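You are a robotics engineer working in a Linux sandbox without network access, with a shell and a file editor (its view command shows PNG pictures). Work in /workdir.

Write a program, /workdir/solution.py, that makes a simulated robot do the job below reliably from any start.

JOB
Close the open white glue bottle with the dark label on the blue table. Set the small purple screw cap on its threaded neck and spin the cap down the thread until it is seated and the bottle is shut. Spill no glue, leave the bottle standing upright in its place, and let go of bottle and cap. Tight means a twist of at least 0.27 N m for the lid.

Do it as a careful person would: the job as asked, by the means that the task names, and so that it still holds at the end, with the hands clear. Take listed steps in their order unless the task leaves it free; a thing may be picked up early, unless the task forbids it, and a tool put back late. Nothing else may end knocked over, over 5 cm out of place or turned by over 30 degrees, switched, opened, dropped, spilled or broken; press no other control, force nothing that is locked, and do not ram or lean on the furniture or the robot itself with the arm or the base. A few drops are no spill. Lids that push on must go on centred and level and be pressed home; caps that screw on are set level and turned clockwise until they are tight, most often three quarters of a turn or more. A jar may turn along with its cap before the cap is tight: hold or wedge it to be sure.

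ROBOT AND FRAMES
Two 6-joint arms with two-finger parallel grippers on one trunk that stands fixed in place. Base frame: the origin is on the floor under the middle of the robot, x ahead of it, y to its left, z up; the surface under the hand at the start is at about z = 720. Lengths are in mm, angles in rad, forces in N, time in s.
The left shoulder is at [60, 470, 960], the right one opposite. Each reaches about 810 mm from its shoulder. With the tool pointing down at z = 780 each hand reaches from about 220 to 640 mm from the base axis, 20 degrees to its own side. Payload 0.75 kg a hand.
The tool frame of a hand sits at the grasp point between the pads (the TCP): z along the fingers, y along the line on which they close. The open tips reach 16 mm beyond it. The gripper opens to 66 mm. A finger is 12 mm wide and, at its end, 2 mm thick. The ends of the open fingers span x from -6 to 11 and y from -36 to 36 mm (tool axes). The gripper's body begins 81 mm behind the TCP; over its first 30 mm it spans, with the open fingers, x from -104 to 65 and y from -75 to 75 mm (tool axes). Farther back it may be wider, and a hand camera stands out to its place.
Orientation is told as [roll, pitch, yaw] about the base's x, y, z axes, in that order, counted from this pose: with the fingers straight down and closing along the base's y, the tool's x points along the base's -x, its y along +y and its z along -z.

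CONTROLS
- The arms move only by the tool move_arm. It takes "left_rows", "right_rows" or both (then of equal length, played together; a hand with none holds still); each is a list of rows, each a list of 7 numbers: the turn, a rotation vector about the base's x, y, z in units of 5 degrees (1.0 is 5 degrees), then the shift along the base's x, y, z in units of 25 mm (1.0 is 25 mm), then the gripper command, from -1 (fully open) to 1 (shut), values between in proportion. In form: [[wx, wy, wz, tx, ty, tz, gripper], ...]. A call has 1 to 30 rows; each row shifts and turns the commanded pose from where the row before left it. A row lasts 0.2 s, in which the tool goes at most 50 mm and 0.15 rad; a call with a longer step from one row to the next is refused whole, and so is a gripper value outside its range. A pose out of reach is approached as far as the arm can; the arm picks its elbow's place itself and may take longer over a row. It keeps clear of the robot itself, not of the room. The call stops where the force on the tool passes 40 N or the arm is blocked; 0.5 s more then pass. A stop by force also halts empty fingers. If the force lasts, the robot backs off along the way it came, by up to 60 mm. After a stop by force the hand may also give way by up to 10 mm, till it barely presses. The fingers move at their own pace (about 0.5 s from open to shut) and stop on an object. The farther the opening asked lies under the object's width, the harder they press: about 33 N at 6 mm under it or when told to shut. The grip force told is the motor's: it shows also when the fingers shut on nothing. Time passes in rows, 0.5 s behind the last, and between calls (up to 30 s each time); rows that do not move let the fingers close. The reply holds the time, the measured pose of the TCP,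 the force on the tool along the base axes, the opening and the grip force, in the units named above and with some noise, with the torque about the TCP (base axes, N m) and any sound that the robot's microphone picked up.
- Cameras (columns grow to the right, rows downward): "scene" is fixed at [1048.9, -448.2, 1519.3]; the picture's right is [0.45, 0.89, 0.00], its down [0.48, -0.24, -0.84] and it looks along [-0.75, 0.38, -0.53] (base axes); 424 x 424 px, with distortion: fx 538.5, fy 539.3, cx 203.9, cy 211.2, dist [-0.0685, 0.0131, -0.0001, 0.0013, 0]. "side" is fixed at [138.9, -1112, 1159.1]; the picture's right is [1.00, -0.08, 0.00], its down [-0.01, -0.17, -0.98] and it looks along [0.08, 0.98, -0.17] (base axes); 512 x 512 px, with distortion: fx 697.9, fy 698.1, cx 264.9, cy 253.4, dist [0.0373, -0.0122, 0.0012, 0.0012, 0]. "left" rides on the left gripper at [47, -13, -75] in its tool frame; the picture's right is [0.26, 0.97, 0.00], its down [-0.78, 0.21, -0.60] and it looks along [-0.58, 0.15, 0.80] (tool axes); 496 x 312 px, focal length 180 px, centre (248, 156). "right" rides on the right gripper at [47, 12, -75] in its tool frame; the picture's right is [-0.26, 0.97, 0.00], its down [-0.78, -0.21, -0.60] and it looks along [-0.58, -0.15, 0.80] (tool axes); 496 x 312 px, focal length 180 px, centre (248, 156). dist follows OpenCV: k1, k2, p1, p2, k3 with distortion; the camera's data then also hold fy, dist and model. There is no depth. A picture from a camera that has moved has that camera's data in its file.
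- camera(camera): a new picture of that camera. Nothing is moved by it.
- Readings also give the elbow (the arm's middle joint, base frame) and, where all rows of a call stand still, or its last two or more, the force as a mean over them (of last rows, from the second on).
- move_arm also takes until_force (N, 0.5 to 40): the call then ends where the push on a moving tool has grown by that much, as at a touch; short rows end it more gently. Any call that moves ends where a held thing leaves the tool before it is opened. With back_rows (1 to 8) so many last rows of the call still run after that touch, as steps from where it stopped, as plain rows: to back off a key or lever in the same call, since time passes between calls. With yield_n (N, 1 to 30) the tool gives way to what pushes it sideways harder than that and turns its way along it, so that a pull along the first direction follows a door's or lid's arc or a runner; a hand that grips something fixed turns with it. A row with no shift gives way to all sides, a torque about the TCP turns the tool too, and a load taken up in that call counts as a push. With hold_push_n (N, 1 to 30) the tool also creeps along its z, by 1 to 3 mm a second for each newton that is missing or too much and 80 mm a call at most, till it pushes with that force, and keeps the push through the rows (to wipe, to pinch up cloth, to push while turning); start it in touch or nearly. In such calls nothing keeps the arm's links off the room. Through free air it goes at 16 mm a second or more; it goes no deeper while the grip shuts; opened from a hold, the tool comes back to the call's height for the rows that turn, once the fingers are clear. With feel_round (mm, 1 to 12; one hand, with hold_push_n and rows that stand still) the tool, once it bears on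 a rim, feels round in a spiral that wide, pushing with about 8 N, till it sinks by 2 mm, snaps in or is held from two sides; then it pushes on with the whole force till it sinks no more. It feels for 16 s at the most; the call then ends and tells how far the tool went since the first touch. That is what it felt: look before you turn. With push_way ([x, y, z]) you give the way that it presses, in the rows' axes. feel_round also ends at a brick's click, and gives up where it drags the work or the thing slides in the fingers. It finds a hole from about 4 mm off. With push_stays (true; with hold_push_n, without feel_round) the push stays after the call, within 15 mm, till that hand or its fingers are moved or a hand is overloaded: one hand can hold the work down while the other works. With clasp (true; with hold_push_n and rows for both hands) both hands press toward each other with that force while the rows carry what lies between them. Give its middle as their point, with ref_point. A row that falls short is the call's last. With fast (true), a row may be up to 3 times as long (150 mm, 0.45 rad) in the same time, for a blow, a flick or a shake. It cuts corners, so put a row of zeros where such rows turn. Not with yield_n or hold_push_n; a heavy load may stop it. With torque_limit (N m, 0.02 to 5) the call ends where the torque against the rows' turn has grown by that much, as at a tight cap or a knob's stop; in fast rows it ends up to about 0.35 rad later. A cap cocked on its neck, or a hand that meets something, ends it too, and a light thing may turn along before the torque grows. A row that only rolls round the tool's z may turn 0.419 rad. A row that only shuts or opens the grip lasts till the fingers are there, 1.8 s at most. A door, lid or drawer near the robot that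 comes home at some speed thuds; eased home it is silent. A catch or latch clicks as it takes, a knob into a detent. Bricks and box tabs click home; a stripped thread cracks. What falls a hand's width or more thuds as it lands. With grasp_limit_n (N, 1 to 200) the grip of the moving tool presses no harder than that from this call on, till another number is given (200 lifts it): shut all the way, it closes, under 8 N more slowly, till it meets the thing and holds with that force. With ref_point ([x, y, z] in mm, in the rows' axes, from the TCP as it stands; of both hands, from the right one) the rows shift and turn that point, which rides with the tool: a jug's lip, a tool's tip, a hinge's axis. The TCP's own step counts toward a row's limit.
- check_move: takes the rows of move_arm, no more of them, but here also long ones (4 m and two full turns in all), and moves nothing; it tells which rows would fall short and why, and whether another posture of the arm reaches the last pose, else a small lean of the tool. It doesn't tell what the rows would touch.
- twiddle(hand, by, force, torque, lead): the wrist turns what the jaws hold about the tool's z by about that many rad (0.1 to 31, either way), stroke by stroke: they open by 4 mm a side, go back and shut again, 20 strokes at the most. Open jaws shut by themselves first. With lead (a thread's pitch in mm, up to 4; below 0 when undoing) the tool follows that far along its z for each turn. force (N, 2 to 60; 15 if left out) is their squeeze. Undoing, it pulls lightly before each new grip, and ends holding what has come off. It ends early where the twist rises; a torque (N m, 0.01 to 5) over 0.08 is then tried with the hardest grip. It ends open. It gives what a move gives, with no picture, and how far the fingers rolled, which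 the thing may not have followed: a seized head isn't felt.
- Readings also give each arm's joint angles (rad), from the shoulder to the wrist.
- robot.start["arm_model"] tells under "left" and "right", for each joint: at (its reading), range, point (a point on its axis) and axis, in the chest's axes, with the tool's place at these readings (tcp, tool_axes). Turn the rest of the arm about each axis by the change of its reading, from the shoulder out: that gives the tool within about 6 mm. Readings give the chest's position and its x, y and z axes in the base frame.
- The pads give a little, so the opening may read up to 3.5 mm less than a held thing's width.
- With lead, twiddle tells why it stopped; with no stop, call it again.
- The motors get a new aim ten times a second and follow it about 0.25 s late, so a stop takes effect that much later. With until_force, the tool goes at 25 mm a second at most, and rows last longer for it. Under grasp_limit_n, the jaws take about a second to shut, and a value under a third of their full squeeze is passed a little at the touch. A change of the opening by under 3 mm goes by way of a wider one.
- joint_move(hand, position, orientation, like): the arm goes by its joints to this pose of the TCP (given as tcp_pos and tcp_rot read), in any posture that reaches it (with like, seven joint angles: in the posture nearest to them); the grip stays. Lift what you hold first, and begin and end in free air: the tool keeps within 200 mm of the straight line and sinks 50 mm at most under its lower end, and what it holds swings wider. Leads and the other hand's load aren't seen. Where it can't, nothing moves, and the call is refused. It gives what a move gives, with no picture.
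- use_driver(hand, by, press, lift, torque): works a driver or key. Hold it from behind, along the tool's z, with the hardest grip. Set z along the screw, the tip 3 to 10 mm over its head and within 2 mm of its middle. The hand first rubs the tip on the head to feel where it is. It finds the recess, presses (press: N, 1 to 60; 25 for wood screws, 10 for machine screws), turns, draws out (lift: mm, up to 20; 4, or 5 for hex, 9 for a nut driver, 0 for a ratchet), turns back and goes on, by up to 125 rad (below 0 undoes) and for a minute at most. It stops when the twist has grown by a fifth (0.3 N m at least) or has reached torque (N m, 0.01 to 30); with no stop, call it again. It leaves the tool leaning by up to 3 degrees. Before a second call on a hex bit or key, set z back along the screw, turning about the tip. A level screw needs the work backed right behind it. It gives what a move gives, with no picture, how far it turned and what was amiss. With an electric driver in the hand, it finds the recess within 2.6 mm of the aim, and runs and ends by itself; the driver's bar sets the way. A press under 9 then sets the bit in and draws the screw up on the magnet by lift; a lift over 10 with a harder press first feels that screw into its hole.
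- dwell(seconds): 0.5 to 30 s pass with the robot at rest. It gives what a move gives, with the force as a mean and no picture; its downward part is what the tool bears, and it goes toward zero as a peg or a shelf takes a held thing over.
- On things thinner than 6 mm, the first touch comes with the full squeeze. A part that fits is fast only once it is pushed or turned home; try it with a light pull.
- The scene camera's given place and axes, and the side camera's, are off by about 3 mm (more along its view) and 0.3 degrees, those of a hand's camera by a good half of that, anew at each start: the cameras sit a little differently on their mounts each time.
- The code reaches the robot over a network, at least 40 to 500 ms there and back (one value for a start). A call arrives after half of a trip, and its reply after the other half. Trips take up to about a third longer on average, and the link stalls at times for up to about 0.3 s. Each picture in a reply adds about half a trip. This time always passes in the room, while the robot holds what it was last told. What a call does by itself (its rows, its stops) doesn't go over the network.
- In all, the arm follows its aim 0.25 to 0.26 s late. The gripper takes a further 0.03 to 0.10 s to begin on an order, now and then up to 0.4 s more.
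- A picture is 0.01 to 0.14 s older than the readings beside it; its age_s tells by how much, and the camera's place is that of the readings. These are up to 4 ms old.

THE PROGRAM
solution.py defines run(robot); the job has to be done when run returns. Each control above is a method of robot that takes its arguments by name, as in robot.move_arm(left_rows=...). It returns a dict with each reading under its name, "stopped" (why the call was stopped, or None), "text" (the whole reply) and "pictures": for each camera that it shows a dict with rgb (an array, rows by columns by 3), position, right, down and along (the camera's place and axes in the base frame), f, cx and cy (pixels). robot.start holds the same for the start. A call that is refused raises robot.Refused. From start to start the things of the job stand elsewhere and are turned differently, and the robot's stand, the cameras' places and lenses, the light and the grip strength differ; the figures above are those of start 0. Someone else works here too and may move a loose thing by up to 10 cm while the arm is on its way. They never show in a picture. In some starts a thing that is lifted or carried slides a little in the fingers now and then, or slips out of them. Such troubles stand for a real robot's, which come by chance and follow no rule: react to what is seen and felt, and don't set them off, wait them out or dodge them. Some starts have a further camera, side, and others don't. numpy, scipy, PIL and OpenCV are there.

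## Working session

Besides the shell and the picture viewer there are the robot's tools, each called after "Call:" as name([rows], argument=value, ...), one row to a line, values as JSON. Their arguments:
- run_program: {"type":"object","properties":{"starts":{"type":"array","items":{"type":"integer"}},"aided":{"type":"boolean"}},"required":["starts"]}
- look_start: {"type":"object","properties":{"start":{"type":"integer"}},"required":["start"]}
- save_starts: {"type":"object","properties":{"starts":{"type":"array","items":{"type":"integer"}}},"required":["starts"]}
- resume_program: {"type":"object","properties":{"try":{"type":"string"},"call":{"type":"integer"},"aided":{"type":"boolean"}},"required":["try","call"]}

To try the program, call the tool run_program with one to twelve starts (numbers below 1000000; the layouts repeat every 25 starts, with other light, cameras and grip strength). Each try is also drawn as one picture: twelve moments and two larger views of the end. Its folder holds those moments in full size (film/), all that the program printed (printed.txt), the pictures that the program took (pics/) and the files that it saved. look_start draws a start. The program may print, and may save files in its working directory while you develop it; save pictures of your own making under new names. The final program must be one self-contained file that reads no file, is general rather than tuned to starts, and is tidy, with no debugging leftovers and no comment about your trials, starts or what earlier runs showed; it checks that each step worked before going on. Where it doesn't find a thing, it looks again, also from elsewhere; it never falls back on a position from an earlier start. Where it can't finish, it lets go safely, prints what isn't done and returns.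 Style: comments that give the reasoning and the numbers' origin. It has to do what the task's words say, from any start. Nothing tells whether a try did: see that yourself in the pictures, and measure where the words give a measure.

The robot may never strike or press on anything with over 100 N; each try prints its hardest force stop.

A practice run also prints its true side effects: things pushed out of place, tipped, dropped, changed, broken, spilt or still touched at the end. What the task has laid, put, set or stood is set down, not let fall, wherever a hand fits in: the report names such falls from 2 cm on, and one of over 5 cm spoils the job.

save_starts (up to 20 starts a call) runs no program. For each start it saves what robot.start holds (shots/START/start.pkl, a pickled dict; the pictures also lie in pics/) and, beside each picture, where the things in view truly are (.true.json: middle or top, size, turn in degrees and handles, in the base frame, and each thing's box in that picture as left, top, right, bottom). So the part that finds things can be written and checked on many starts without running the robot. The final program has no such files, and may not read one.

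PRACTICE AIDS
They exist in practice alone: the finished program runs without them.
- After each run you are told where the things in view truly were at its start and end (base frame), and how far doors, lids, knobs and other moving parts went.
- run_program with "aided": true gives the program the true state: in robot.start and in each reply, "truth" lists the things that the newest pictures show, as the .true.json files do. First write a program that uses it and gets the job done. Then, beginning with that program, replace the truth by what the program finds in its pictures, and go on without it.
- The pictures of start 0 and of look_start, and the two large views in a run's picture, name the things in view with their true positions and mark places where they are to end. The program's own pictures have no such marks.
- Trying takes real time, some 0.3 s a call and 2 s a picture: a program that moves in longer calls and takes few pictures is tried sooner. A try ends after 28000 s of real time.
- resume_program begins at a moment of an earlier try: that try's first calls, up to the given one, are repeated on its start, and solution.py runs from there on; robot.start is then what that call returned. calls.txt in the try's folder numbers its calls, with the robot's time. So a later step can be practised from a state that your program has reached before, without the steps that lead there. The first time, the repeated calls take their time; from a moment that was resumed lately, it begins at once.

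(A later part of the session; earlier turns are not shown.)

```bash
cd /workdir; ls; cat mk.sh; wc -l src/*.py; cat src/p1.py src/p2.py
```

```text
an1.py
an10.py
an11.py
an12.py
an13.py
an2.py
an3.py
an4.py
an5.py
an6.py
an7.py
an8.py
an9.py
dv.py
last.sh
mk.sh
pics
runs
seg.py
shots
shw.py
slides.py
solution.py
src
src_v2
start0
summ.py
#!/bin/bash
cd /workdir; cat src/p1.py src/p2.py src/p3a.py src/p3b.py src/p4.py src/p5.py > src/core.py; cat src/core.py ${1:-src/tail.py} > solution.py; python3 -c "import solution"
  1327 src/core.py
    35 src/dev.py
    81 src/lib0.py
   292 src/p1.py
   238 src/p2.py
   105 src/p3a.py
   149 src/p3b.py
   220 src/p4.py
   421 src/p5.py
    19 src/tail.py
   117 src/vis0.py
    51 src/x1.py
    32 src/x2.py
    19 src/x3.py
    22 src/x4.py
  3128 total
from itertools import chain, product

import numpy as np
import cv2
from scipy import ndimage
from scipy.optimize import least_squares
from scipy.spatial.transform import Rotation

TABLE_Z = 720.0
UP = np.array([0.0, 0.0, 1.0])
DEG = np.pi / 180


class GiveUp(Exception):
    """The job cannot go on; the text says why."""


def turn(vector):
    return cv2.Rodrigues(np.asarray(vector, float))[0]


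def turn_of(matrix):
    return Rotation.from_matrix(matrix).as_rotvec()


def length(vector):
    return float(np.linalg.norm(vector))


def unit(vector):
    return vector / np.linalg.norm(vector, axis=-1, keepdims=True)


def turn_between(a, b):
    """The shortest turn (a rotation vector) that takes direction a to direction b."""
    axis = np.cross(a, b)
    return axis * np.arctan2(length(axis), a @ b) / max(length(axis), 1e-9)


def bearing(vector):
    return np.arctan2(vector[1], vector[0])


def wrap(angle, period=2 * np.pi):
    return (angle + period / 2) % period - period / 2


class Pose:
    """A place p and axes R (as columns)."""

    def __init__(self, p, R):
        self.p, self.R = np.array(p, float), np.array(R, float)

    def __matmul__(self, other):
        if isinstance(other, Pose):
            return Pose(self.p + self.R @ other.p, self.R @ other.R)
        return self.p + np.asarray(other, float) @ self.R.T

    def inverse(self):
        return Pose(-self.p @ self.R, self.R.T)

    def shifted(self, by):
        return Pose(self.p + by, self.R)

    def turned(self, vector, about=None):
        about, R = self.p if about is None else about, turn(vector)
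        return Pose(about + R @ (self.p - about), R @ self.R)

    def toward(self, other, share):
        return Pose(self.p + share * (other.p - self.p), turn(share * turn_of(other.R @ self.R.T)) @ self.R)

    def minus(self, other):
        return np.r_[self.p - other.p, turn_of(self.R @ other.R.T)]

    def plus(self, step):
        return Pose(self.p + step[:3], turn(step[3:]) @ self.R)

    @property
    def z(self):
        return self.R[:, 2]

    @property
    def yaw(self):
        return bearing(self.R[:, 0])

    @property
    def tilt(self):
        return length(turn_between(UP, self.z))


def tool_axes(heading, dip):
    """Fingers that point along `heading` and `dip` below the level, closing on a level line."""
    return turn(heading * UP) @ turn([0, dip - np.pi / 2, 0]) @ np.diag([-1.0, 1.0, -1.0])


# ---------------------------------------------------------------- pictures and the table's pattern

# The table is mapped in 2 mm cells, about what a pixel covers, over all that the hands can reach.
CELL, MAP_CORNER, MAP_SHAPE = 2.0, np.array([140.0, -560.0]), (400, 560)
# How far a fixed camera may be from where it is said to be, in its own axes: most along its view.
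FIXED_CAMERA_SPREAD = np.array([2, 2, 8] + [0.2 * DEG] * 3)
# An arm's errors: offsets of the three big joints and of the three wrist joints (these make up the
# stated 2 to 6 degrees), a shift of its foot, and a shift and a turn of its camera on the mount.
ERROR_SPREAD = np.repeat([0.6 * DEG, 3 * DEG, 1.5, 1.7, 0.17 * DEG], 3)


def is_blue(rgb):
    r, g, b = np.moveaxis(rgb, -1, 0)
    return (b - r > 0.2 * b + 12) & (g > r) & (b > g + 15)


def is_pale(rgb):
    return (rgb.min(-1) > 70) & (np.ptp(rgb, axis=-1) < 0.3 * rgb.max(-1))


def is_purple(rgb):
    r, g, b = np.moveaxis(rgb, -1, 0)
    return (r - g > 6 + 0.04 * r) & (b - g > 18) & (b > r - 5)


class View:
    """A picture without lens distortion, and the best guess of its camera's pose."""

    def __init__(self, name, picture):
        self.name = name
        # The given centre counts from the picture's edge, OpenCV from the first pixel's middle.
        self.K = np.array([[picture["f"], 0, picture["cx"] - 0.5],
                           [0, picture.get("fy", picture["f"]), picture["cy"] - 0.5], [0, 0, 1]])
        rgb = np.ascontiguousarray(picture["rgb"], np.float32)
        if "dist" in picture:
            maps = cv2.initUndistortRectifyMap(self.K, np.array(picture["dist"], float), None, self.K,
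                                               rgb.shape[1::-1], cv2.CV_32FC1)
            rgb = cv2.remap(rgb, *maps, cv2.INTER_CUBIC, borderMode=cv2.BORDER_REPLICATE).clip(0, 255)
        self.rgb = rgb
        axes = np.array([picture["right"], picture["down"], picture["along"]], float).T
        self.pose = self.told = Pose(picture["position"], Rotation.from_matrix(axes).as_matrix())
        self.smooth = cv2.GaussianBlur(rgb, (0, 0), 0.8)
        self.blue = is_blue(self.smooth)

    def project(self, points):
        seen = (np.atleast_2d(points) - self.pose.p) @ self.pose.R @ self.K.T
        return np.where(seen[:, 2:] > 1, seen[:, :2] / np.maximum(seen[:, 2:], 1.0), -1e4)

    def shows(self, mask, points):
        """Whether a mask is set at each point's pixel; never for points out of the picture."""
        u, v = np.round(self.project(points)).T
        within = (u >= 0) & (v >= 0) & (u < mask.shape[1]) & (v < mask.shape[0])
        return within & mask[(v * within).astype(int), (u * within).astype(int)]

    def rays(self, pixels):
        pixels = np.atleast_2d(pixels)
        return unit(np.c_[pixels, np.ones(len(pixels))] @ np.linalg.inv(self.K).T @ self.pose.R.T)

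    def at_height(self, pixels, z):
        rays = self.rays(pixels)
        return self.pose.p + rays * (z - self.pose.p[2]) / np.minimum(rays[:, 2:], -1e-3)

    def flatten(self):
        """Lays the table's part of the picture out on the map: its pattern, and a weight for each cell."""
        eye, R = self.pose.p, self.pose.R
        x0, y0 = MAP_CORNER - eye[:2]
        dz, half = TABLE_Z - eye[2], CELL / 2
        homography = self.K @ R.T @ np.array([[0, half, x0 - half / 2], [half, 0, y0 - half / 2], [0, 0, dz]])

        def warp(image):
            fine = cv2.warpPerspective(image, homography, (2 * MAP_SHAPE[1], 2 * MAP_SHAPE[0]),
                                       flags=cv2.INTER_LINEAR | cv2.WARP_INVERSE_MAP)
            return cv2.resize(fine, MAP_SHAPE[::-1], interpolation=cv2.INTER_AREA)

        rows, columns = np.ogrid[:MAP_SHAPE[0], :MAP_SHAPE[1]]
        depth = (x0 + CELL * rows) * R[0, 2] + (y0 + CELL * columns) * R[1, 2] + dz * R[2, 2]
        pixel_mm = np.sqrt(np.maximum(depth, 1) ** 3 / abs(dz)) / self.K[0, 0]
        bare = cv2.erode(self.blue.astype(np.float32), np.ones((5, 5)), borderValue=0)
        valid = ((warp(bare) > 0.99) & (depth > 10) & (pixel_mm < 4.5)).astype(np.float32)

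        def blur(image, sigma):
            return cv2.GaussianBlur(image * valid, (0, 0), sigma) / (cv2.GaussianBlur(valid, (0, 0), sigma) + 1e-6)

        # Blue often saturates, so red and green carry the pattern. A band pass of the
        # logarithm drops exposure, shading and grain.
        tone = warp(np.log(self.rgb @ np.float32([0.45, 0.45, 0.1]) + 10))
        pattern = blur(tone, 0.9) - blur(tone, 4)
        self.pattern = valid * pattern / np.sqrt(blur(pattern ** 2, 6) + 0.006 ** 2)
        self.weight = (valid / (pixel_mm ** 2 + 2)).astype(np.float32)


def mosaic(views):
    weight = sum(view.weight for view in views)
    return sum(view.pattern * view.weight for view in views) / (weight + 1e-9), weight


def match_patches(view, pattern, weight, reach, half=14, least=0.45):
    """Table points in a flattened view, and where another pattern shows them within `reach` cells."""
    shared = cv2.blur(((view.weight > 0) & (weight > 0)).astype(np.float32), (2 * half + 1,) * 2)
    wide, found = half + reach, []
    for i in range(wide, MAP_SHAPE[0] - wide, 15):
        for j in range(wide, MAP_SHAPE[1] - wide, 15):
            if shared[i, j] < 0.7:
                continue
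            score = cv2.matchTemplate(pattern[i - wide:i + wide + 1, j - wide:j + wide + 1],
                                      view.pattern[i - half:i + half + 1, j - half:j + half + 1], cv2.TM_CCORR_NORMED)
            _, best, _, (v, u) = cv2.minMaxLoc(score)
            if best > least and 0 < min(u, v) and max(u, v) < 2 * reach:
                before, after = score[[u - 1, u], [v, v - 1]], score[[u + 1, u], [v, v + 1]]
                du, dv = 0.5 * (before - after) / (before + after - 2 * best - 1e-9)
                found.append([[i, j], [i + u - reach + du, j + v - reach + dv]])
    cells = np.reshape(found, (-1, 2, 2))
    points = np.concatenate([MAP_CORNER + CELL * cells, np.full((len(cells), 2, 1), TABLE_Z)], 2)
    return points[:, 0], points[:, 1]


def align_roughly(view, pattern, weight):
    """Turns a hand's view so that most of its patches fall on the map. 6 degrees are some 30 cells."""
    view.flatten()
    here, there = (unit(points - view.pose.p) for points in match_patches(view, pattern, weight, 30, 18, 0.25))
    if len(here) < 8:
        return False

    def best_turn(chosen):
        U, _, Vt = np.linalg.svd(there[chosen].T @ here[chosen] + 1e-3 * np.eye(3))
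        return U @ np.diag([1, 1, np.linalg.det(U @ Vt)]) @ Vt

    pairs = np.random.default_rng(0).integers(len(here), size=(300, 2))
    agree = max((np.linalg.norm(here @ best_turn(pair).T - there, axis=1) < 0.015 for pair in pairs), key=np.sum)
    if agree.sum() < max(8, 0.25 * len(here)):
        return False
    view.pose = Pose(view.pose.p, best_turn(agree) @ view.pose.R)
    view.flatten()
    return True


def table_hits(pose, rays):
    """Where camera rays meet the table, and how that moves with a small step of the camera's pose."""
    rays = rays @ pose.R.T
    arms = rays * (TABLE_Z - pose.p[2]) / rays[:, 2:]
    slide = np.zeros((len(rays), 2, 3))
    slide[:, :, :2] = np.eye(2)
    slide[:, :, 2] = -rays[:, :2] / rays[:, 2:]
    return (pose.p + arms)[:, :2], np.concatenate([slide, np.cross(arms[:, None], slide)], 2)


def calibrate(views, arms, reach, scatter):
    """Moves all cameras at once till they agree on the table's pattern, and fits the arms' errors to that.

    `reach` (cells) is how far apart the views may still be, `scatter` (mm) how well a match should fit.
    Gives each view's count of good matches."""
    links = []
    for i, a in enumerate(views):
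        for j, b in enumerate(views[:i]):
            in_a, in_b = match_patches(a, b.pattern, b.weight, reach)
            if len(in_a) > 3:
                links.append((i, j, a.pose.inverse() @ in_a, b.pose.inverse() @ in_b))
    of_view = np.arange(6 * len(views)).reshape(-1, 6)
    of_arm = dict(zip(arms, of_view.size + np.arange(2 * len(ERROR_SPREAD)).reshape(2, -1)))
    size = of_view.size + 2 * len(ERROR_SPREAD)

    def add(unknowns, rates, miss, weights):
        normal[np.ix_(unknowns, unknowns)] += rates.T * weights @ rates
        slope[unknowns] += rates.T * weights @ miss

    for _ in range(8):
        normal, slope, counts = np.zeros((size, size)), np.zeros(size), np.zeros(len(views))
        for side, arm in arms.items():
            add(of_arm[side], np.eye(len(ERROR_SPREAD)), arm.errors, ERROR_SPREAD ** -2)
        for own, view in zip(of_view, views):
            if view.name in arms:
                arm = arms[view.name]
                expected = arm.camera_at(view.q)
                rates = [arm.camera_at(view.q, arm.errors + step).minus(expected) / 1e-4
                         for step in 1e-4 * np.eye(len(ERROR_SPREAD))]
                # Play and sag leave about half a millimetre and a tenth of a degree unexplained.
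                add(np.r_[own, of_arm[view.name]], np.c_[np.eye(6), -np.transpose(rates)],
                    view.pose.minus(expected), np.repeat([0.5, 0.1 * DEG], 3) ** -2)
            else:
                axes = np.kron(np.eye(2), view.told.R.T)
                add(own, axes, axes @ view.pose.minus(view.told), FIXED_CAMERA_SPREAD ** -2)
        for i, j, rays_a, rays_b in links:
            (hit_a, by_a), (hit_b, by_b) = table_hits(views[i].pose, rays_a), table_hits(views[j].pose, rays_b)
            miss = hit_a - hit_b
            trust = 1 / (1 + (miss ** 2).sum(1) / scatter ** 2) ** 2
            # Patches overlap and are used in many pairs, so some ten matches count as one.
            add(np.r_[of_view[i], of_view[j]], np.concatenate([by_a, -by_b], 2).reshape(-1, 12), miss.ravel(),
                np.repeat(trust, 2) / scatter ** 2 / 10)
            counts[[i, j]] += trust.sum()
        step = -np.linalg.solve(normal, slope)
        for own, view in zip(of_view, views):
            view.pose = view.pose.plus(step[own])
        for side, arm in arms.items():
            arm.errors = arm.errors + step[of_arm[side]]
    for view in views:
        view.flatten()
    return counts


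# ---------------------------------------------------------------- the arms

JOINTS = [0, 1, 3, 4, 5, 6]     # the third of the seven readings is a dummy
OPEN = 66.0
# A joint only moves once its command is this far (rad) from it, down and up in its reading: friction sets the
# band's width and sag its middle. Measured as command less reading after slow moves each way.
LEAD = np.array([[-3.5, -10, -13, -3, -6, -4], [3, 6, 2, 4, 2, 4]]) / 1000
# The shoulder bears the arm, so its band grows with each mm that the wrist is out, and with the bottle's weight.
LEAD_PER_MM, LEAD_LADEN = np.array([-0.075, -0.026]) / 1000, np.array([-11, -3]) / 1000
# The big joints' bands are refined from each miss, at these rates and by no more than this.
LEAD_LEARNING, LEAD_SPREAD = np.array([0.3, 0.7, 0.3, 0, 0, 0]), np.array([1.5, 14, 5, 0, 0, 0]) / 1000
# The links reach 606 mm to the wrist. Nearer to that, friction alone can read as the 40 N that stop a move.
WRIST_REACH = 580.0
# The hand as balls (x, y, z, radius in tool axes): rail, own camera, the second camera housing, wrist.
HAND_BALLS = np.array([(x, y, -90, 17) for x in (-15, 10) for y in (-62, -40, -14, 14, 40, 62)]
                      + [(48, 8, -81, 15), (48, -8, -81, 15), (-88, 8, -120, 28), (-88, -8, -120, 28)]
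                      + [(-50, 0, -130, 18), (-5, 0, -122, 33), (0, 0, -160, 33), (0, 0, -200, 33)], float)
# One finger, with y counted from its pad.
FINGER_BALLS = np.array([(0, 1, 10, 6), (0, 2, -3, 8), (7, 5, -22, 9), (-7, 5, -22, 9),
                         (15, 12, -52, 14), (-15, 12, -52, 14)], float)


class Link:
    """The robot, and its newest readings."""

    def __init__(self, robot):
        self.robot, self.start, self.last = robot, robot.start, robot.start

    def call(self, name, **arguments):
        reply = getattr(self.robot, name)(**arguments)
        if "t" in reply:
            self.last = reply
        return reply

    def view(self, camera):
        return View(camera, self.call("camera", camera=camera)["pictures"][camera])


class Arm:
    """One arm. `q` are joint angles as read; poses are true ones, as far as `errors` knows how the readings are off."""

    def __init__(self, link, side):
        self.link, self.side = link, side
        model = link.start["arm_model"][side]
        _, shoulder, elbow, _, wrist, _ = np.array(model["point"])[JOINTS]
        self.shoulder = shoulder + link.start["chest position"]
        self.upper, self.fore, self.hand = length(elbow - shoulder), length(wrist - elbow), length(model["tcp"] - wrist)
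        # The elbow sits ahead of the upper arm's line by this angle, and the left arm counts its rolls the other way.
        self.kink = np.arcsin((elbow - shoulder) @ np.cross(model["axis"][1], UP) / self.upper) - model["at"][1]
        sense = np.sign(model["axis"][0][2])
        self.senses = np.array([sense, 1, 1, sense, 1, sense])
        self.range = np.array(model["range"])[JOINTS]
        self.mount = self.read_pose().inverse() @ View(side, link.start["pictures"][side]).told
        self.errors = np.zeros(len(ERROR_SPREAD))
        self.opening = OPEN
        self.laden = False
        self.lead_change = np.zeros_like(LEAD)
        self.aim = self.joints()    # the motors' command, which is never read back: we keep count of it

    def reading(self, name):
        return self.link.last[f"{self.side}_{name}"]

    def read_pose(self):
        axes = Rotation.from_euler("xyz", self.reading("tcp_rot")).as_matrix() @ tool_axes(0, 90 * DEG)
        return Pose(self.reading("tcp_pos"), axes)

    def chain(self, q):
        """The tool's pose as it would be read at these angles, the elbow and the wrist."""
        waist, shoulder, bend, twist, nod, roll = q * self.senses
        swing = turn(waist * UP)
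        elbow = self.shoulder + swing @ turn([0, shoulder + self.kink, 0])[:, 2] * self.upper
        forearm = swing @ turn([0, shoulder + bend, 0])
        wrist = elbow + forearm[:, 2] * self.fore
        R = forearm @ turn(twist * UP) @ turn([0, nod, 0]) @ turn(roll * UP)
        return Pose(wrist + R[:, 2] * self.hand, R), elbow, wrist

    def invert(self, pose):
        """The two sets of angles, with the wrist bent either way, that read as this pose."""
        x, y, z = pose.p - self.hand * pose.z - self.shoulder
        cosine = (x * x + y * y + z * z - self.upper ** 2 - self.fore ** 2) / (2 * self.upper * self.fore)
        waist, bend = np.arctan2(y, x), np.arccos(np.clip(cosine, -1, 1))
        lean = np.arctan2(np.hypot(x, y), z) - np.arctan2(np.sin(bend), self.upper / self.fore + np.cos(bend))
        M = (turn(waist * UP) @ turn([0, lean + bend, 0])).T @ pose.R
        nod = np.arccos(np.clip(M[2, 2], -1, 1))
        return [self.senses * [waist, lean - self.kink, bend + self.kink, np.arctan2(way * M[1, 2], way * M[0, 2]),
                               way * nod, np.arctan2(way * M[2, 1], -way * M[2, 0])] for way in (1, -1)]

    def joints(self):
        """The pose is read more finely than the angles, so they are taken from it."""
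        read = np.array(self.reading("joint angles"))[JOINTS]
        return min(self.invert(self.read_pose()), key=lambda q: length(q - read))

    def pose_at(self, q, errors=None):
        errors = self.errors if errors is None else errors
        return self.chain(q + errors[:6])[0].shifted(errors[6:9])

    def pose(self):
        return self.pose_at(self.joints())

    def camera_at(self, q, errors=None):
        errors = self.errors if errors is None else errors
        return self.pose_at(q, errors) @ self.mount.plus(errors[9:])

    def postures(self, goal):
        return [q - self.errors[:6] for q in self.invert(goal.shifted(-self.errors[6:9]))]

    def solve(self, goal, near):
        return min(self.postures(goal), key=lambda q: length(q - near))

    def stretch(self, pose):
        return length(pose.p - self.hand * pose.z - self.shoulder)

    def at_ease(self, q):
        """Clear of the joints' ends, of the straight wrist (where two joints line up) and of full stretch."""
        return (np.all(q > self.range[:, 0] + 0.12) and np.all(q < self.range[:, 1] - 0.12)
                and abs(q[4]) > 0.3 and self.stretch(self.pose_at(q)) < WRIST_REACH)

    def raised(self, pose, height):
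        """The same pose at another height, drawn in toward the shoulder where the arm is too short for it."""
        pose = pose.shifted((height - pose.p[2]) * UP)
        x, y, z = pose.p - self.hand * pose.z - self.shoulder
        excess = np.hypot(x, y) - np.sqrt((WRIST_REACH - 8) ** 2 - z * z)
        return pose.shifted(-max(excess, 0) * unit(np.array([x, y, 0])))

    def way_up(self, hand):
        """From a grip: up till the fingers are free, and on till the whole hand is 55 mm above the bottle."""
        free, top = (110, 1000) if hand.z[2] > -0.3 else (50, 965)      # a level hand, a steep one
        return [self.raised(hand, max(hand.p[2], min(height, top))) for height in (hand.p[2] + free, top)]

    def balls(self, q, opening=OPEN):
        """The arm as balls; the fingers' come first."""
        tool, elbow, wrist = self.chain(q + self.errors[:6])
        finger = FINGER_BALLS + [0, opening / 2, 0, 0]
        hand = np.vstack([finger, finger * [1, -1, 1, 1], HAND_BALLS])
        links = np.vstack([np.linspace(wrist, elbow, 8)[1:], np.linspace(elbow, self.shoulder, 7)[1:-2]])
        return np.c_[np.vstack([tool @ hand[:, :3], links]) + self.errors[6:9], np.r_[hand[:, 3], [30] * len(links)]]

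    def look(self):
        view = self.link.view(self.side)
        view.q = self.joints()
        view.pose = self.camera_at(view.q)
        return view

    def line(self, goals, step=25.0, start=None):
        """Joint angles along straight lines through the goals, `step` mm (or as many quarter degrees) apart."""
        q = self.joints() if start is None else start
        origin, path = self.pose_at(q), []
        for goal in goals:
            way = goal.minus(origin)
            count = int(max(length(way[:3]), 4 * length(way[3:]) / DEG) / step) + 1
            for share in np.arange(1, count + 1) / count:
                q = self.solve(origin.toward(goal, share), q)
                path.append(q)
            origin = goal
        return path

    def row(self, step=np.zeros(6)):
        return [*map(float, step[3:] / (5 * DEG)), *map(float, step[:3] / 25), 1 - 2 * self.opening / OPEN]

    def play(self, rows, **options):
        """Runs rows, with a still one behind them since the arm trails. Tells what stopped them, if anything."""
        rows = rows + [self.row()]
        for first in range(0, len(rows), 30):
            stopped = self.link.call("move_arm", **{self.side + "_rows": rows[first:first + 30]}, **options)["stopped"]
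            if stopped:
                self.aim = self.joints()
                return stopped
        return None

    def command(self, aims, **options):
        """Takes the motors' command through these angles."""
        rows = []
        for aim in aims:
            step = self.chain(aim)[0].minus(self.chain(self.aim)[0])
            parts = int(max(length(step[:3]) / 48, length(step[3:]) / 0.145)) + 1
            rows += [self.row(step / parts)] * parts
            self.aim = aim
        return self.play(rows, **options)

    def band(self, q):
        band = LEAD + self.lead_change
        band[:, 1] += LEAD_PER_MM * length((self.chain(q)[2] - self.shoulder)[:2]) + LEAD_LADEN * self.laden
        return band

    def follow(self, path, touching=False):
        """Takes the joints themselves through these angles, by leading each past its friction."""
        before = self.joints()
        lead, travel, aims = self.aim - before, np.zeros(6), []
        for q in path:
            travel = np.where((q - before) * travel < 0, 0, travel) + q - before
            driven = np.array([-travel, travel]) > 0.0012       # less is under one count of the encoders
            band = self.band(q)
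            lead = np.select(driven, band, lead.clip(*band))
            aims.append(q + lead)
            before = q
        stopped = self.command(aims)
        if not (stopped or touching):
            self.lead_change += LEAD_LEARNING * driven * (before - self.joints())
            self.lead_change = self.lead_change.clip(-LEAD_SPREAD, LEAD_SPREAD)
        return stopped

    def relax(self):
        """Takes back any push, so that the hand won't spring when it lets go."""
        self.follow([self.joints()])

    def go(self, *goals, step=25.0, touching=False):
        return self.follow(self.line(goals, step), touching)

    def miss(self, goal):
        """How far the tool is from a pose, in mm or degrees, whichever is more."""
        miss = goal.minus(self.pose())
        return max(length(miss[:3]), length(miss[3:]) / DEG)

    def settle(self, goal, within=1.0, tries=4):
        for _ in range(tries):
            if self.miss(goal) < within or self.go(goal, step=10):
                break
        return self.miss(goal)

    def swing(self, q):
        """Goes by the joints, in free air. Unlike rows, this gets safely past the straight wrist."""
        pose = self.chain(q)[0]
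        angles = Rotation.from_matrix(pose.R @ tool_axes(0, 90 * DEG).T).as_euler("xyz")
        stopped = self.link.call("joint_move", hand=self.side, position=pose.p.tolist(), orientation=angles.tolist(),
                                 like=np.insert(q, 2, 0.0).tolist())["stopped"]
        self.aim = self.joints() if stopped else min(self.invert(pose), key=lambda aim: length(aim - self.joints()))
        return stopped

    def grip(self, opening, force=200):
        self.opening = opening
        self.play([self.row()], grasp_limit_n=force)
        return self.reading("gripper_width")

    def holds(self, width):
        """Whether the shut fingers stand on a thing of this width. The pads give, and it may sit a little askew."""
        return self.opening == 0 and width - 6 < self.reading("gripper_width") < width + 3
```

```bash
cd /workdir; cat src/p3a.py src/p3b.py
```

```text
# ---------------------------------------------------------------- seeing the bottle and the cap

def ring(z, a, b=None, squareness=2.0, count=48):
    """Points round a level superellipse with half axes a and b."""
    angle = np.linspace(0, 2 * np.pi, count, endpoint=False)
    c, s = np.cos(angle), np.sin(angle)
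    radius = (np.abs(c) ** squareness + np.abs(s) ** squareness) ** (-1 / squareness)
    return np.c_[a * radius * c, (b or a) * radius * s, np.full(count, z)]


def sample(image, pixels):
    pixels = np.asarray(pixels, np.float32)
    return cv2.remap(image, pixels[..., 0], pixels[..., 1], cv2.INTER_LINEAR, borderMode=cv2.BORDER_REPLICATE)


def bottle_edge(inner, outer, rise):
    """How much each spot looks like the bottle's border. `rise` is the colour's change outward."""
    return (0.5 * rise[..., 2] - rise[..., 0]) * (is_pale(inner) & is_blue(outer))


def held_bottle_edge(inner, outer, rise):
    """The same, where the dark holding hand may lie behind it."""
    darker = outer.max(-1) < 0.6 * inner.min(-1)
    return (0.5 * rise[..., 2] - rise[..., 0]) * (is_pale(inner) & (is_blue(outer) | darker))


def mouth_edge(inner, outer, rise):
    """From above, the mouth is a grey disc on the white shoulder."""
    return rise.mean(-1) * (is_pale(outer) & ~is_blue(inner) & ~is_purple(inner)
                            & (inner.mean(-1) > 0.3 * outer.mean(-1)))


def cap_edge(inner, outer, rise):
    """The cap has more red than green, the table less, bottle and robot neither. Glare can whiten the cap's top."""
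    glare = (inner.min(-1) > 130) & (inner[..., 0] > inner[..., 1] - 5)
    return (rise[..., 1] - rise[..., 0]) * (is_purple(inner) & ~is_purple(outer) | glare & is_blue(outer))


def outline(view, pose, corners):
    """Evenly spread points of a convex part that lie on its outline in a view, and the outward normals there."""
    placed = pose @ corners
    if ((placed - view.pose.p) @ view.pose.z).min() < 15:
        return np.zeros((0, 3)), np.zeros((0, 2))
    pixels = view.project(placed)
    order = cv2.convexHull(pixels.astype(np.float32), returnPoints=False)[:, 0]
    order = np.r_[order, order[0]]
    run = np.r_[0, np.cumsum(np.linalg.norm(np.diff(pixels[order], axis=0), axis=1))]
    marks = np.linspace(0, run[-1], int(np.clip(run[-1] / 2.5, 16, 120)), endpoint=False)
    points = np.transpose([np.interp(marks, run, column) for column in corners[order].T])
    spots = view.project(pose @ points)
    along = np.roll(spots, -1, 0) - np.roll(spots, 1, 0)
    inside = ((spots > 3) & (spots < np.array(view.rgb.shape[1::-1]) - 4)).all(1)
    return points[inside], unit(along[:, ::-1] * [1, -1] + 1e-9)[inside]


def find_edges(view, pose, parts, reach_mm):
    """Searches across each part's outline. Gives the model points with an edge near them, their
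    normals, the edges' pixels, and how many points were tried."""
    found, tried = [], 0
    reach = np.ceil(max(2.0, reach_mm * view.K[0, 0] / length(pose @ parts[0][0].mean(0) - view.pose.p)))
    steps = np.arange(-reach - 2.5, reach + 2.6, 0.5)
    for corners, edge_of in parts:
        points, normals = outline(view, pose, corners)
        if not len(points):
            continue
        spots = view.project(pose @ points)
        colours = sample(view.smooth, spots[:, None] + steps[:, None] * normals[:, None])
        strength = edge_of(colours[:, :-10], colours[:, 10:], colours[:, 6:-4] - colours[:, 4:-6]).clip(0)
        offsets = steps[5:-5]
        peak = np.argmax(strength * (1 - 0.4 * (offsets / reach) ** 2), 1)
        top = strength[np.arange(len(peak)), peak]
        near = (strength - 0.6 * top[:, None]).clip(0) * (np.abs(offsets - offsets[peak, None]) < 1.6)
        offset = (near @ offsets) / (near.sum(1) + 1e-9)
        good = (top > 5) & (np.abs(offsets[peak]) < reach)
        found.append(np.c_[points, normals, spots + offset[:, None] * normals][good])
        tried += len(points)
    found = np.vstack(found + [np.zeros((0, 7))])
    return found[:, :3], found[:, 3:5], found[:, 5:], tried


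def fit_shape(views, parts, guess, spread, reaches=(12, 8, 5, 3, 2)):
    """Moves a shape till its outlines lie on the edges in all views. `spread` tells how far the guess may be
    off (three shifts, three turns). Gives the pose, and for each view the share of the outline that agrees."""
    pose = guess
    for reach in reaches:
        edges = [find_edges(view, pose, parts, reach) for view in views]
        for _ in range(4):
            normal = np.diag(1 / np.square(spread))
            slope, shares = normal @ pose.minus(guess), []
            for view, (points, normals, pixels, tried) in zip(views, edges):
                placed, camera = pose @ points, view.K @ view.pose.R.T
                spots, depth = view.project(placed), (placed - view.pose.p) @ view.pose.z
                miss = ((spots - pixels) * normals).sum(1)
                pull = (normals @ camera[:2] - (normals * spots).sum(1)[:, None] * camera[2]) / depth[:, None]
                rates = np.c_[pull, np.cross(placed - pose.p, pull)]
                scatter = np.maximum(0.8, 0.3 * reach * view.K[0, 0] / depth)
                # Neighbouring points err alike, so some four of them count as one.
                weighted = rates.T / (scatter ** 2 + miss ** 2) / 4
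                normal += weighted @ rates
                slope += weighted @ miss
                shares.append(np.sum(np.abs(miss) < 1 + view.K[0, 0] / depth) / max(tried, 16))
            pose = pose.plus(-np.linalg.solve(normal, slope))
    return pose, np.array(shares)


# The bottle, from the middle of its foot, x along its width, as measured from its outline in pictures.
BOTTLE_THICKNESS, NECK_WIDTH = 42.0, 25.0
BODY = np.vstack([ring(0, 29.6, 17.8, 2.5), ring(4.3, 33.2, 21.3, 2.5), ring(104, 33.2, 21.3, 2.5),
                  ring(112.6, 31.3, 20.2, 2.5), ring(138, 13.8)])
NECK, MOUTH = np.vstack([ring(140, 12.5), ring(152.5, 12.2)]), ring(152.5, 11.7)
BOTTLE = [(BODY, bottle_edge), (NECK, bottle_edge)]
BOTTLE_FROM_ABOVE = [(BODY, held_bottle_edge), (MOUTH, mouth_edge)]
# A cap that is off centre meets the neck at the bottle's full height, 20 mm above the rim that shows.
NECK_TOP = 173.0
# The cap, from its middle, z toward its closed end; and that middle's height on the thread's start.
CAP_WIDTH, CAP_HALF, CAP_ON_THREAD = 30.0, 15.0, 164.5
CAP = [(np.vstack([ring(-15, 15), ring(13, 14.4), ring(15, 13)]), cap_edge)]
BOTTLE_BALLS = np.array([(x, 0, z, 23) for x in (-12, 12) for z in (15, 38, 60, 82, 104)]
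                        + [(0, 0, 128, 20), (0, 0, 150, 16), (0, 0, 166, 17)], float)
CAP_BALLS = np.array([(0, 0, 0, 19.0)])
# Spreads for fit_shape: a thing that stands on the table, and one that may lean or hang.
STANDING = np.array([30, 30, 0.7, 0.1 * DEG, 0.1 * DEG, 40 * DEG])
LOOSE = np.array([10, 10, 4, 4 * DEG, 4 * DEG, 8 * DEG])


def upright(place, yaw=0.0, height=0.0):
    return Pose([place[0], place[1], TABLE_Z + height], turn(yaw * UP))


def stands(cap):
    return cap.z[2] > 0.7


def lies(cap):
    return abs(cap.z[2]) <= 0.7


def placed(balls, pose):
    return np.c_[pose @ balls[:, :3], balls[:, 3]]


def seen_through(views, points):
    """In how many views the table shows at most of these points, so that nothing can be there."""
    return sum(view.shows(view.blue & (view.smooth[..., 2] > 90), points).mean() > 0.6 for view in views)


def confirm_bottle(views, guess, spread=STANDING, reaches=(8, 5, 3, 2)):
    """The bottle's pose near a guess and how well it fits, or None and 0."""
    pose, shares = fit_shape(views, BOTTLE, guess, spread, reaches)
    score = shares.sum() - 0.5 * seen_through(views, pose @ [(0, 0, 100), (0, 0, 115), (0, 0, 130)])
    return (pose, score) if score > 0.35 and shares.max() > 0.22 else (None, 0.0)


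def find_bottle(views):
    """Tries every spot of the table for a slim thing with a white top, then fits the bottle to the best ones."""
    x, y = np.mgrid[200:760:5, -450:450:5].astype(float)
    feet = np.c_[x.ravel(), y.ravel(), np.full(x.size, TABLE_Z)]
    votes = np.zeros(len(feet))
    for view in views:
        pale, across = is_pale(view.smooth), unit(np.cross(feet - view.pose.p + 1e-3, UP))
        white = np.mean([view.shows(pale, feet + z * UP) for z in (100, 115, 130, 145)], 0)
        table = np.mean([view.shows(view.blue, feet + z * UP) for z in (3, 100, 120, 145)], 0)
        slim = np.mean([view.shows(view.blue, feet + z * UP + by * across) for z in (10, 90) for by in (-45, 45)], 0)
        votes += white * (0.2 + slim) - table
    votes = ndimage.gaussian_filter(votes.reshape(x.shape), 1)
    peaks = np.flatnonzero((votes == ndimage.maximum_filter(votes, 9)) & (votes > 0.15))
    fits = [confirm_bottle(views, upright(feet[peak], yaw * DEG), reaches=(14, 10, 7, 5, 3, 2))
            for peak in peaks[np.argsort(-votes.ravel()[peaks])][:3] for yaw in (0, 45, 90, 135)]
    best, _ = max(fits, key=lambda fit: fit[1], default=(None, 0))
    return best and confirm_bottle(views, best)[0]


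def confirm_cap(views, guess, spread=STANDING, reaches=(8, 5, 3, 2)):
    """The cap's pose near a guess and how well it fits, or None and 0."""
    pose, shares = fit_shape(views, CAP, guess, spread, reaches)
    core = pose @ np.vstack([ring(-8, 7, count=4), ring(8, 7, count=4)])
    purple = np.array([view.shows(is_purple(view.smooth), core).any() for view in views])
    score = shares @ purple - 0.5 * seen_through(views, core)
    return (pose, score) if score > 0.3 and shares.max() > 0.3 else (None, 0.0)


def read_cap(views, spot):
    """The cap near a spot on the table, standing or lying, and how well it fits; or None and 0."""
    def fit(axes):
        return confirm_cap(views, Pose([*spot[:2], TABLE_Z + CAP_HALF], axes), reaches=(14, 8, 5, 3, 2))

    standing = fit(np.eye(3))
    lying = max((fit(tool_axes(heading, 0)) for heading in np.arange(8) * np.pi / 4), key=lambda fit: fit[1])
    note("read", standing[1], lying[1])
    return lying if lying[1] > 1.15 * standing[1] else standing


def find_cap(views):
    """Fits the cap to each purple spot of about its size."""
    spots = []
    for view in views:
        _, _, stats, middles = cv2.connectedComponentsWithStats(is_purple(view.smooth).astype(np.uint8))
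        for area, middle in zip(stats[1:, cv2.CC_STAT_AREA], middles[1:]):
            spot = view.at_height(middle, TABLE_Z + CAP_HALF)[0]
            size = np.sqrt(area) * ((spot - view.pose.p) @ view.pose.z) / view.K[0, 0]
            if (14 < size < 55 and area > 12 and 140 < spot[0] < 900 and abs(spot[1]) < 560
                    and all(length(spot - other) > 12 for other in spots)):
                spots.append(spot)
    return max((read_cap(views, spot) for spot in spots), key=lambda fit: fit[1], default=(None, 0))[0]


# ---------------------------------------------------------------- what is in the way

VOXEL = 8.0
# The plate that the arms stand on (its corners), as the pictures show it.
PLATE = np.array([[-300, -620, 790], [178, 620, 845]])


class Room:
    """The table and what stands on it, other than bottle and cap."""

    def __init__(self, views, bottle, cap):
        # Wherever a camera sees the table, the whole line of sight is free. What is left of a
        # column, counted from the table up, is taken as solid. Nothing here is over 250 mm tall.
        self.corner = np.r_[MAP_CORNER, TABLE_Z]
        shape = (*(np.array(MAP_SHAPE) * CELL / VOXEL).astype(int), 44)
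        points = self.corner + VOXEL * np.moveaxis(np.indices(shape), 0, -1)
        hidden = points[..., 2] < TABLE_Z + 250
        for view in views:
            bare = ndimage.binary_opening(view.blue & (view.smooth[..., 2] > 70), iterations=2)
            hidden[hidden] = ~view.shows(bare, points[hidden])
        self.near_edge = points[np.argmax((~hidden[..., 0]).mean(1) > 0.3), 0, 0, 0]
        hidden &= points[..., 0] > self.near_edge + 20
        for thing, radius in ((bottle, 60), (cap, 35)):
            hidden &= np.linalg.norm(points[..., :2] - thing.p[:2], axis=-1) > radius
        hidden[..., 0] = ndimage.binary_opening(hidden[..., 0], np.ones((2, 2)))
        solid = np.logical_and.accumulate(hidden, axis=2)
        # Things may overhang their foot, as a spray head does.
        solid = hidden & ndimage.maximum_filter(solid, (9, 9, 1))
        self.free = VOXEL * ndimage.distance_transform_edt(~solid)

    def gap(self, balls):
        """The least distance of some balls from the things on the table."""
        cells = ((balls[:, :3] - self.corner) / VOXEL).T
        return np.min(ndimage.map_coordinates(self.free, cells, order=1, mode="nearest") - balls[:, 3])

    def inset(self, balls):
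        return np.min(balls[:, 0] - balls[:, 3]) - self.near_edge

    def has_spot(self, balls):
        """Whether a thing can stand here: clear of the others and well in from the table's edge."""
        return self.gap(balls) > 12 and self.inset(balls) > 5


def gap_between(some, others):
    apart = np.linalg.norm(some[:, None, :3] - others[:, :3], axis=-1)
    return np.min(apart - some[:, 3:] - others[:, 3])
```

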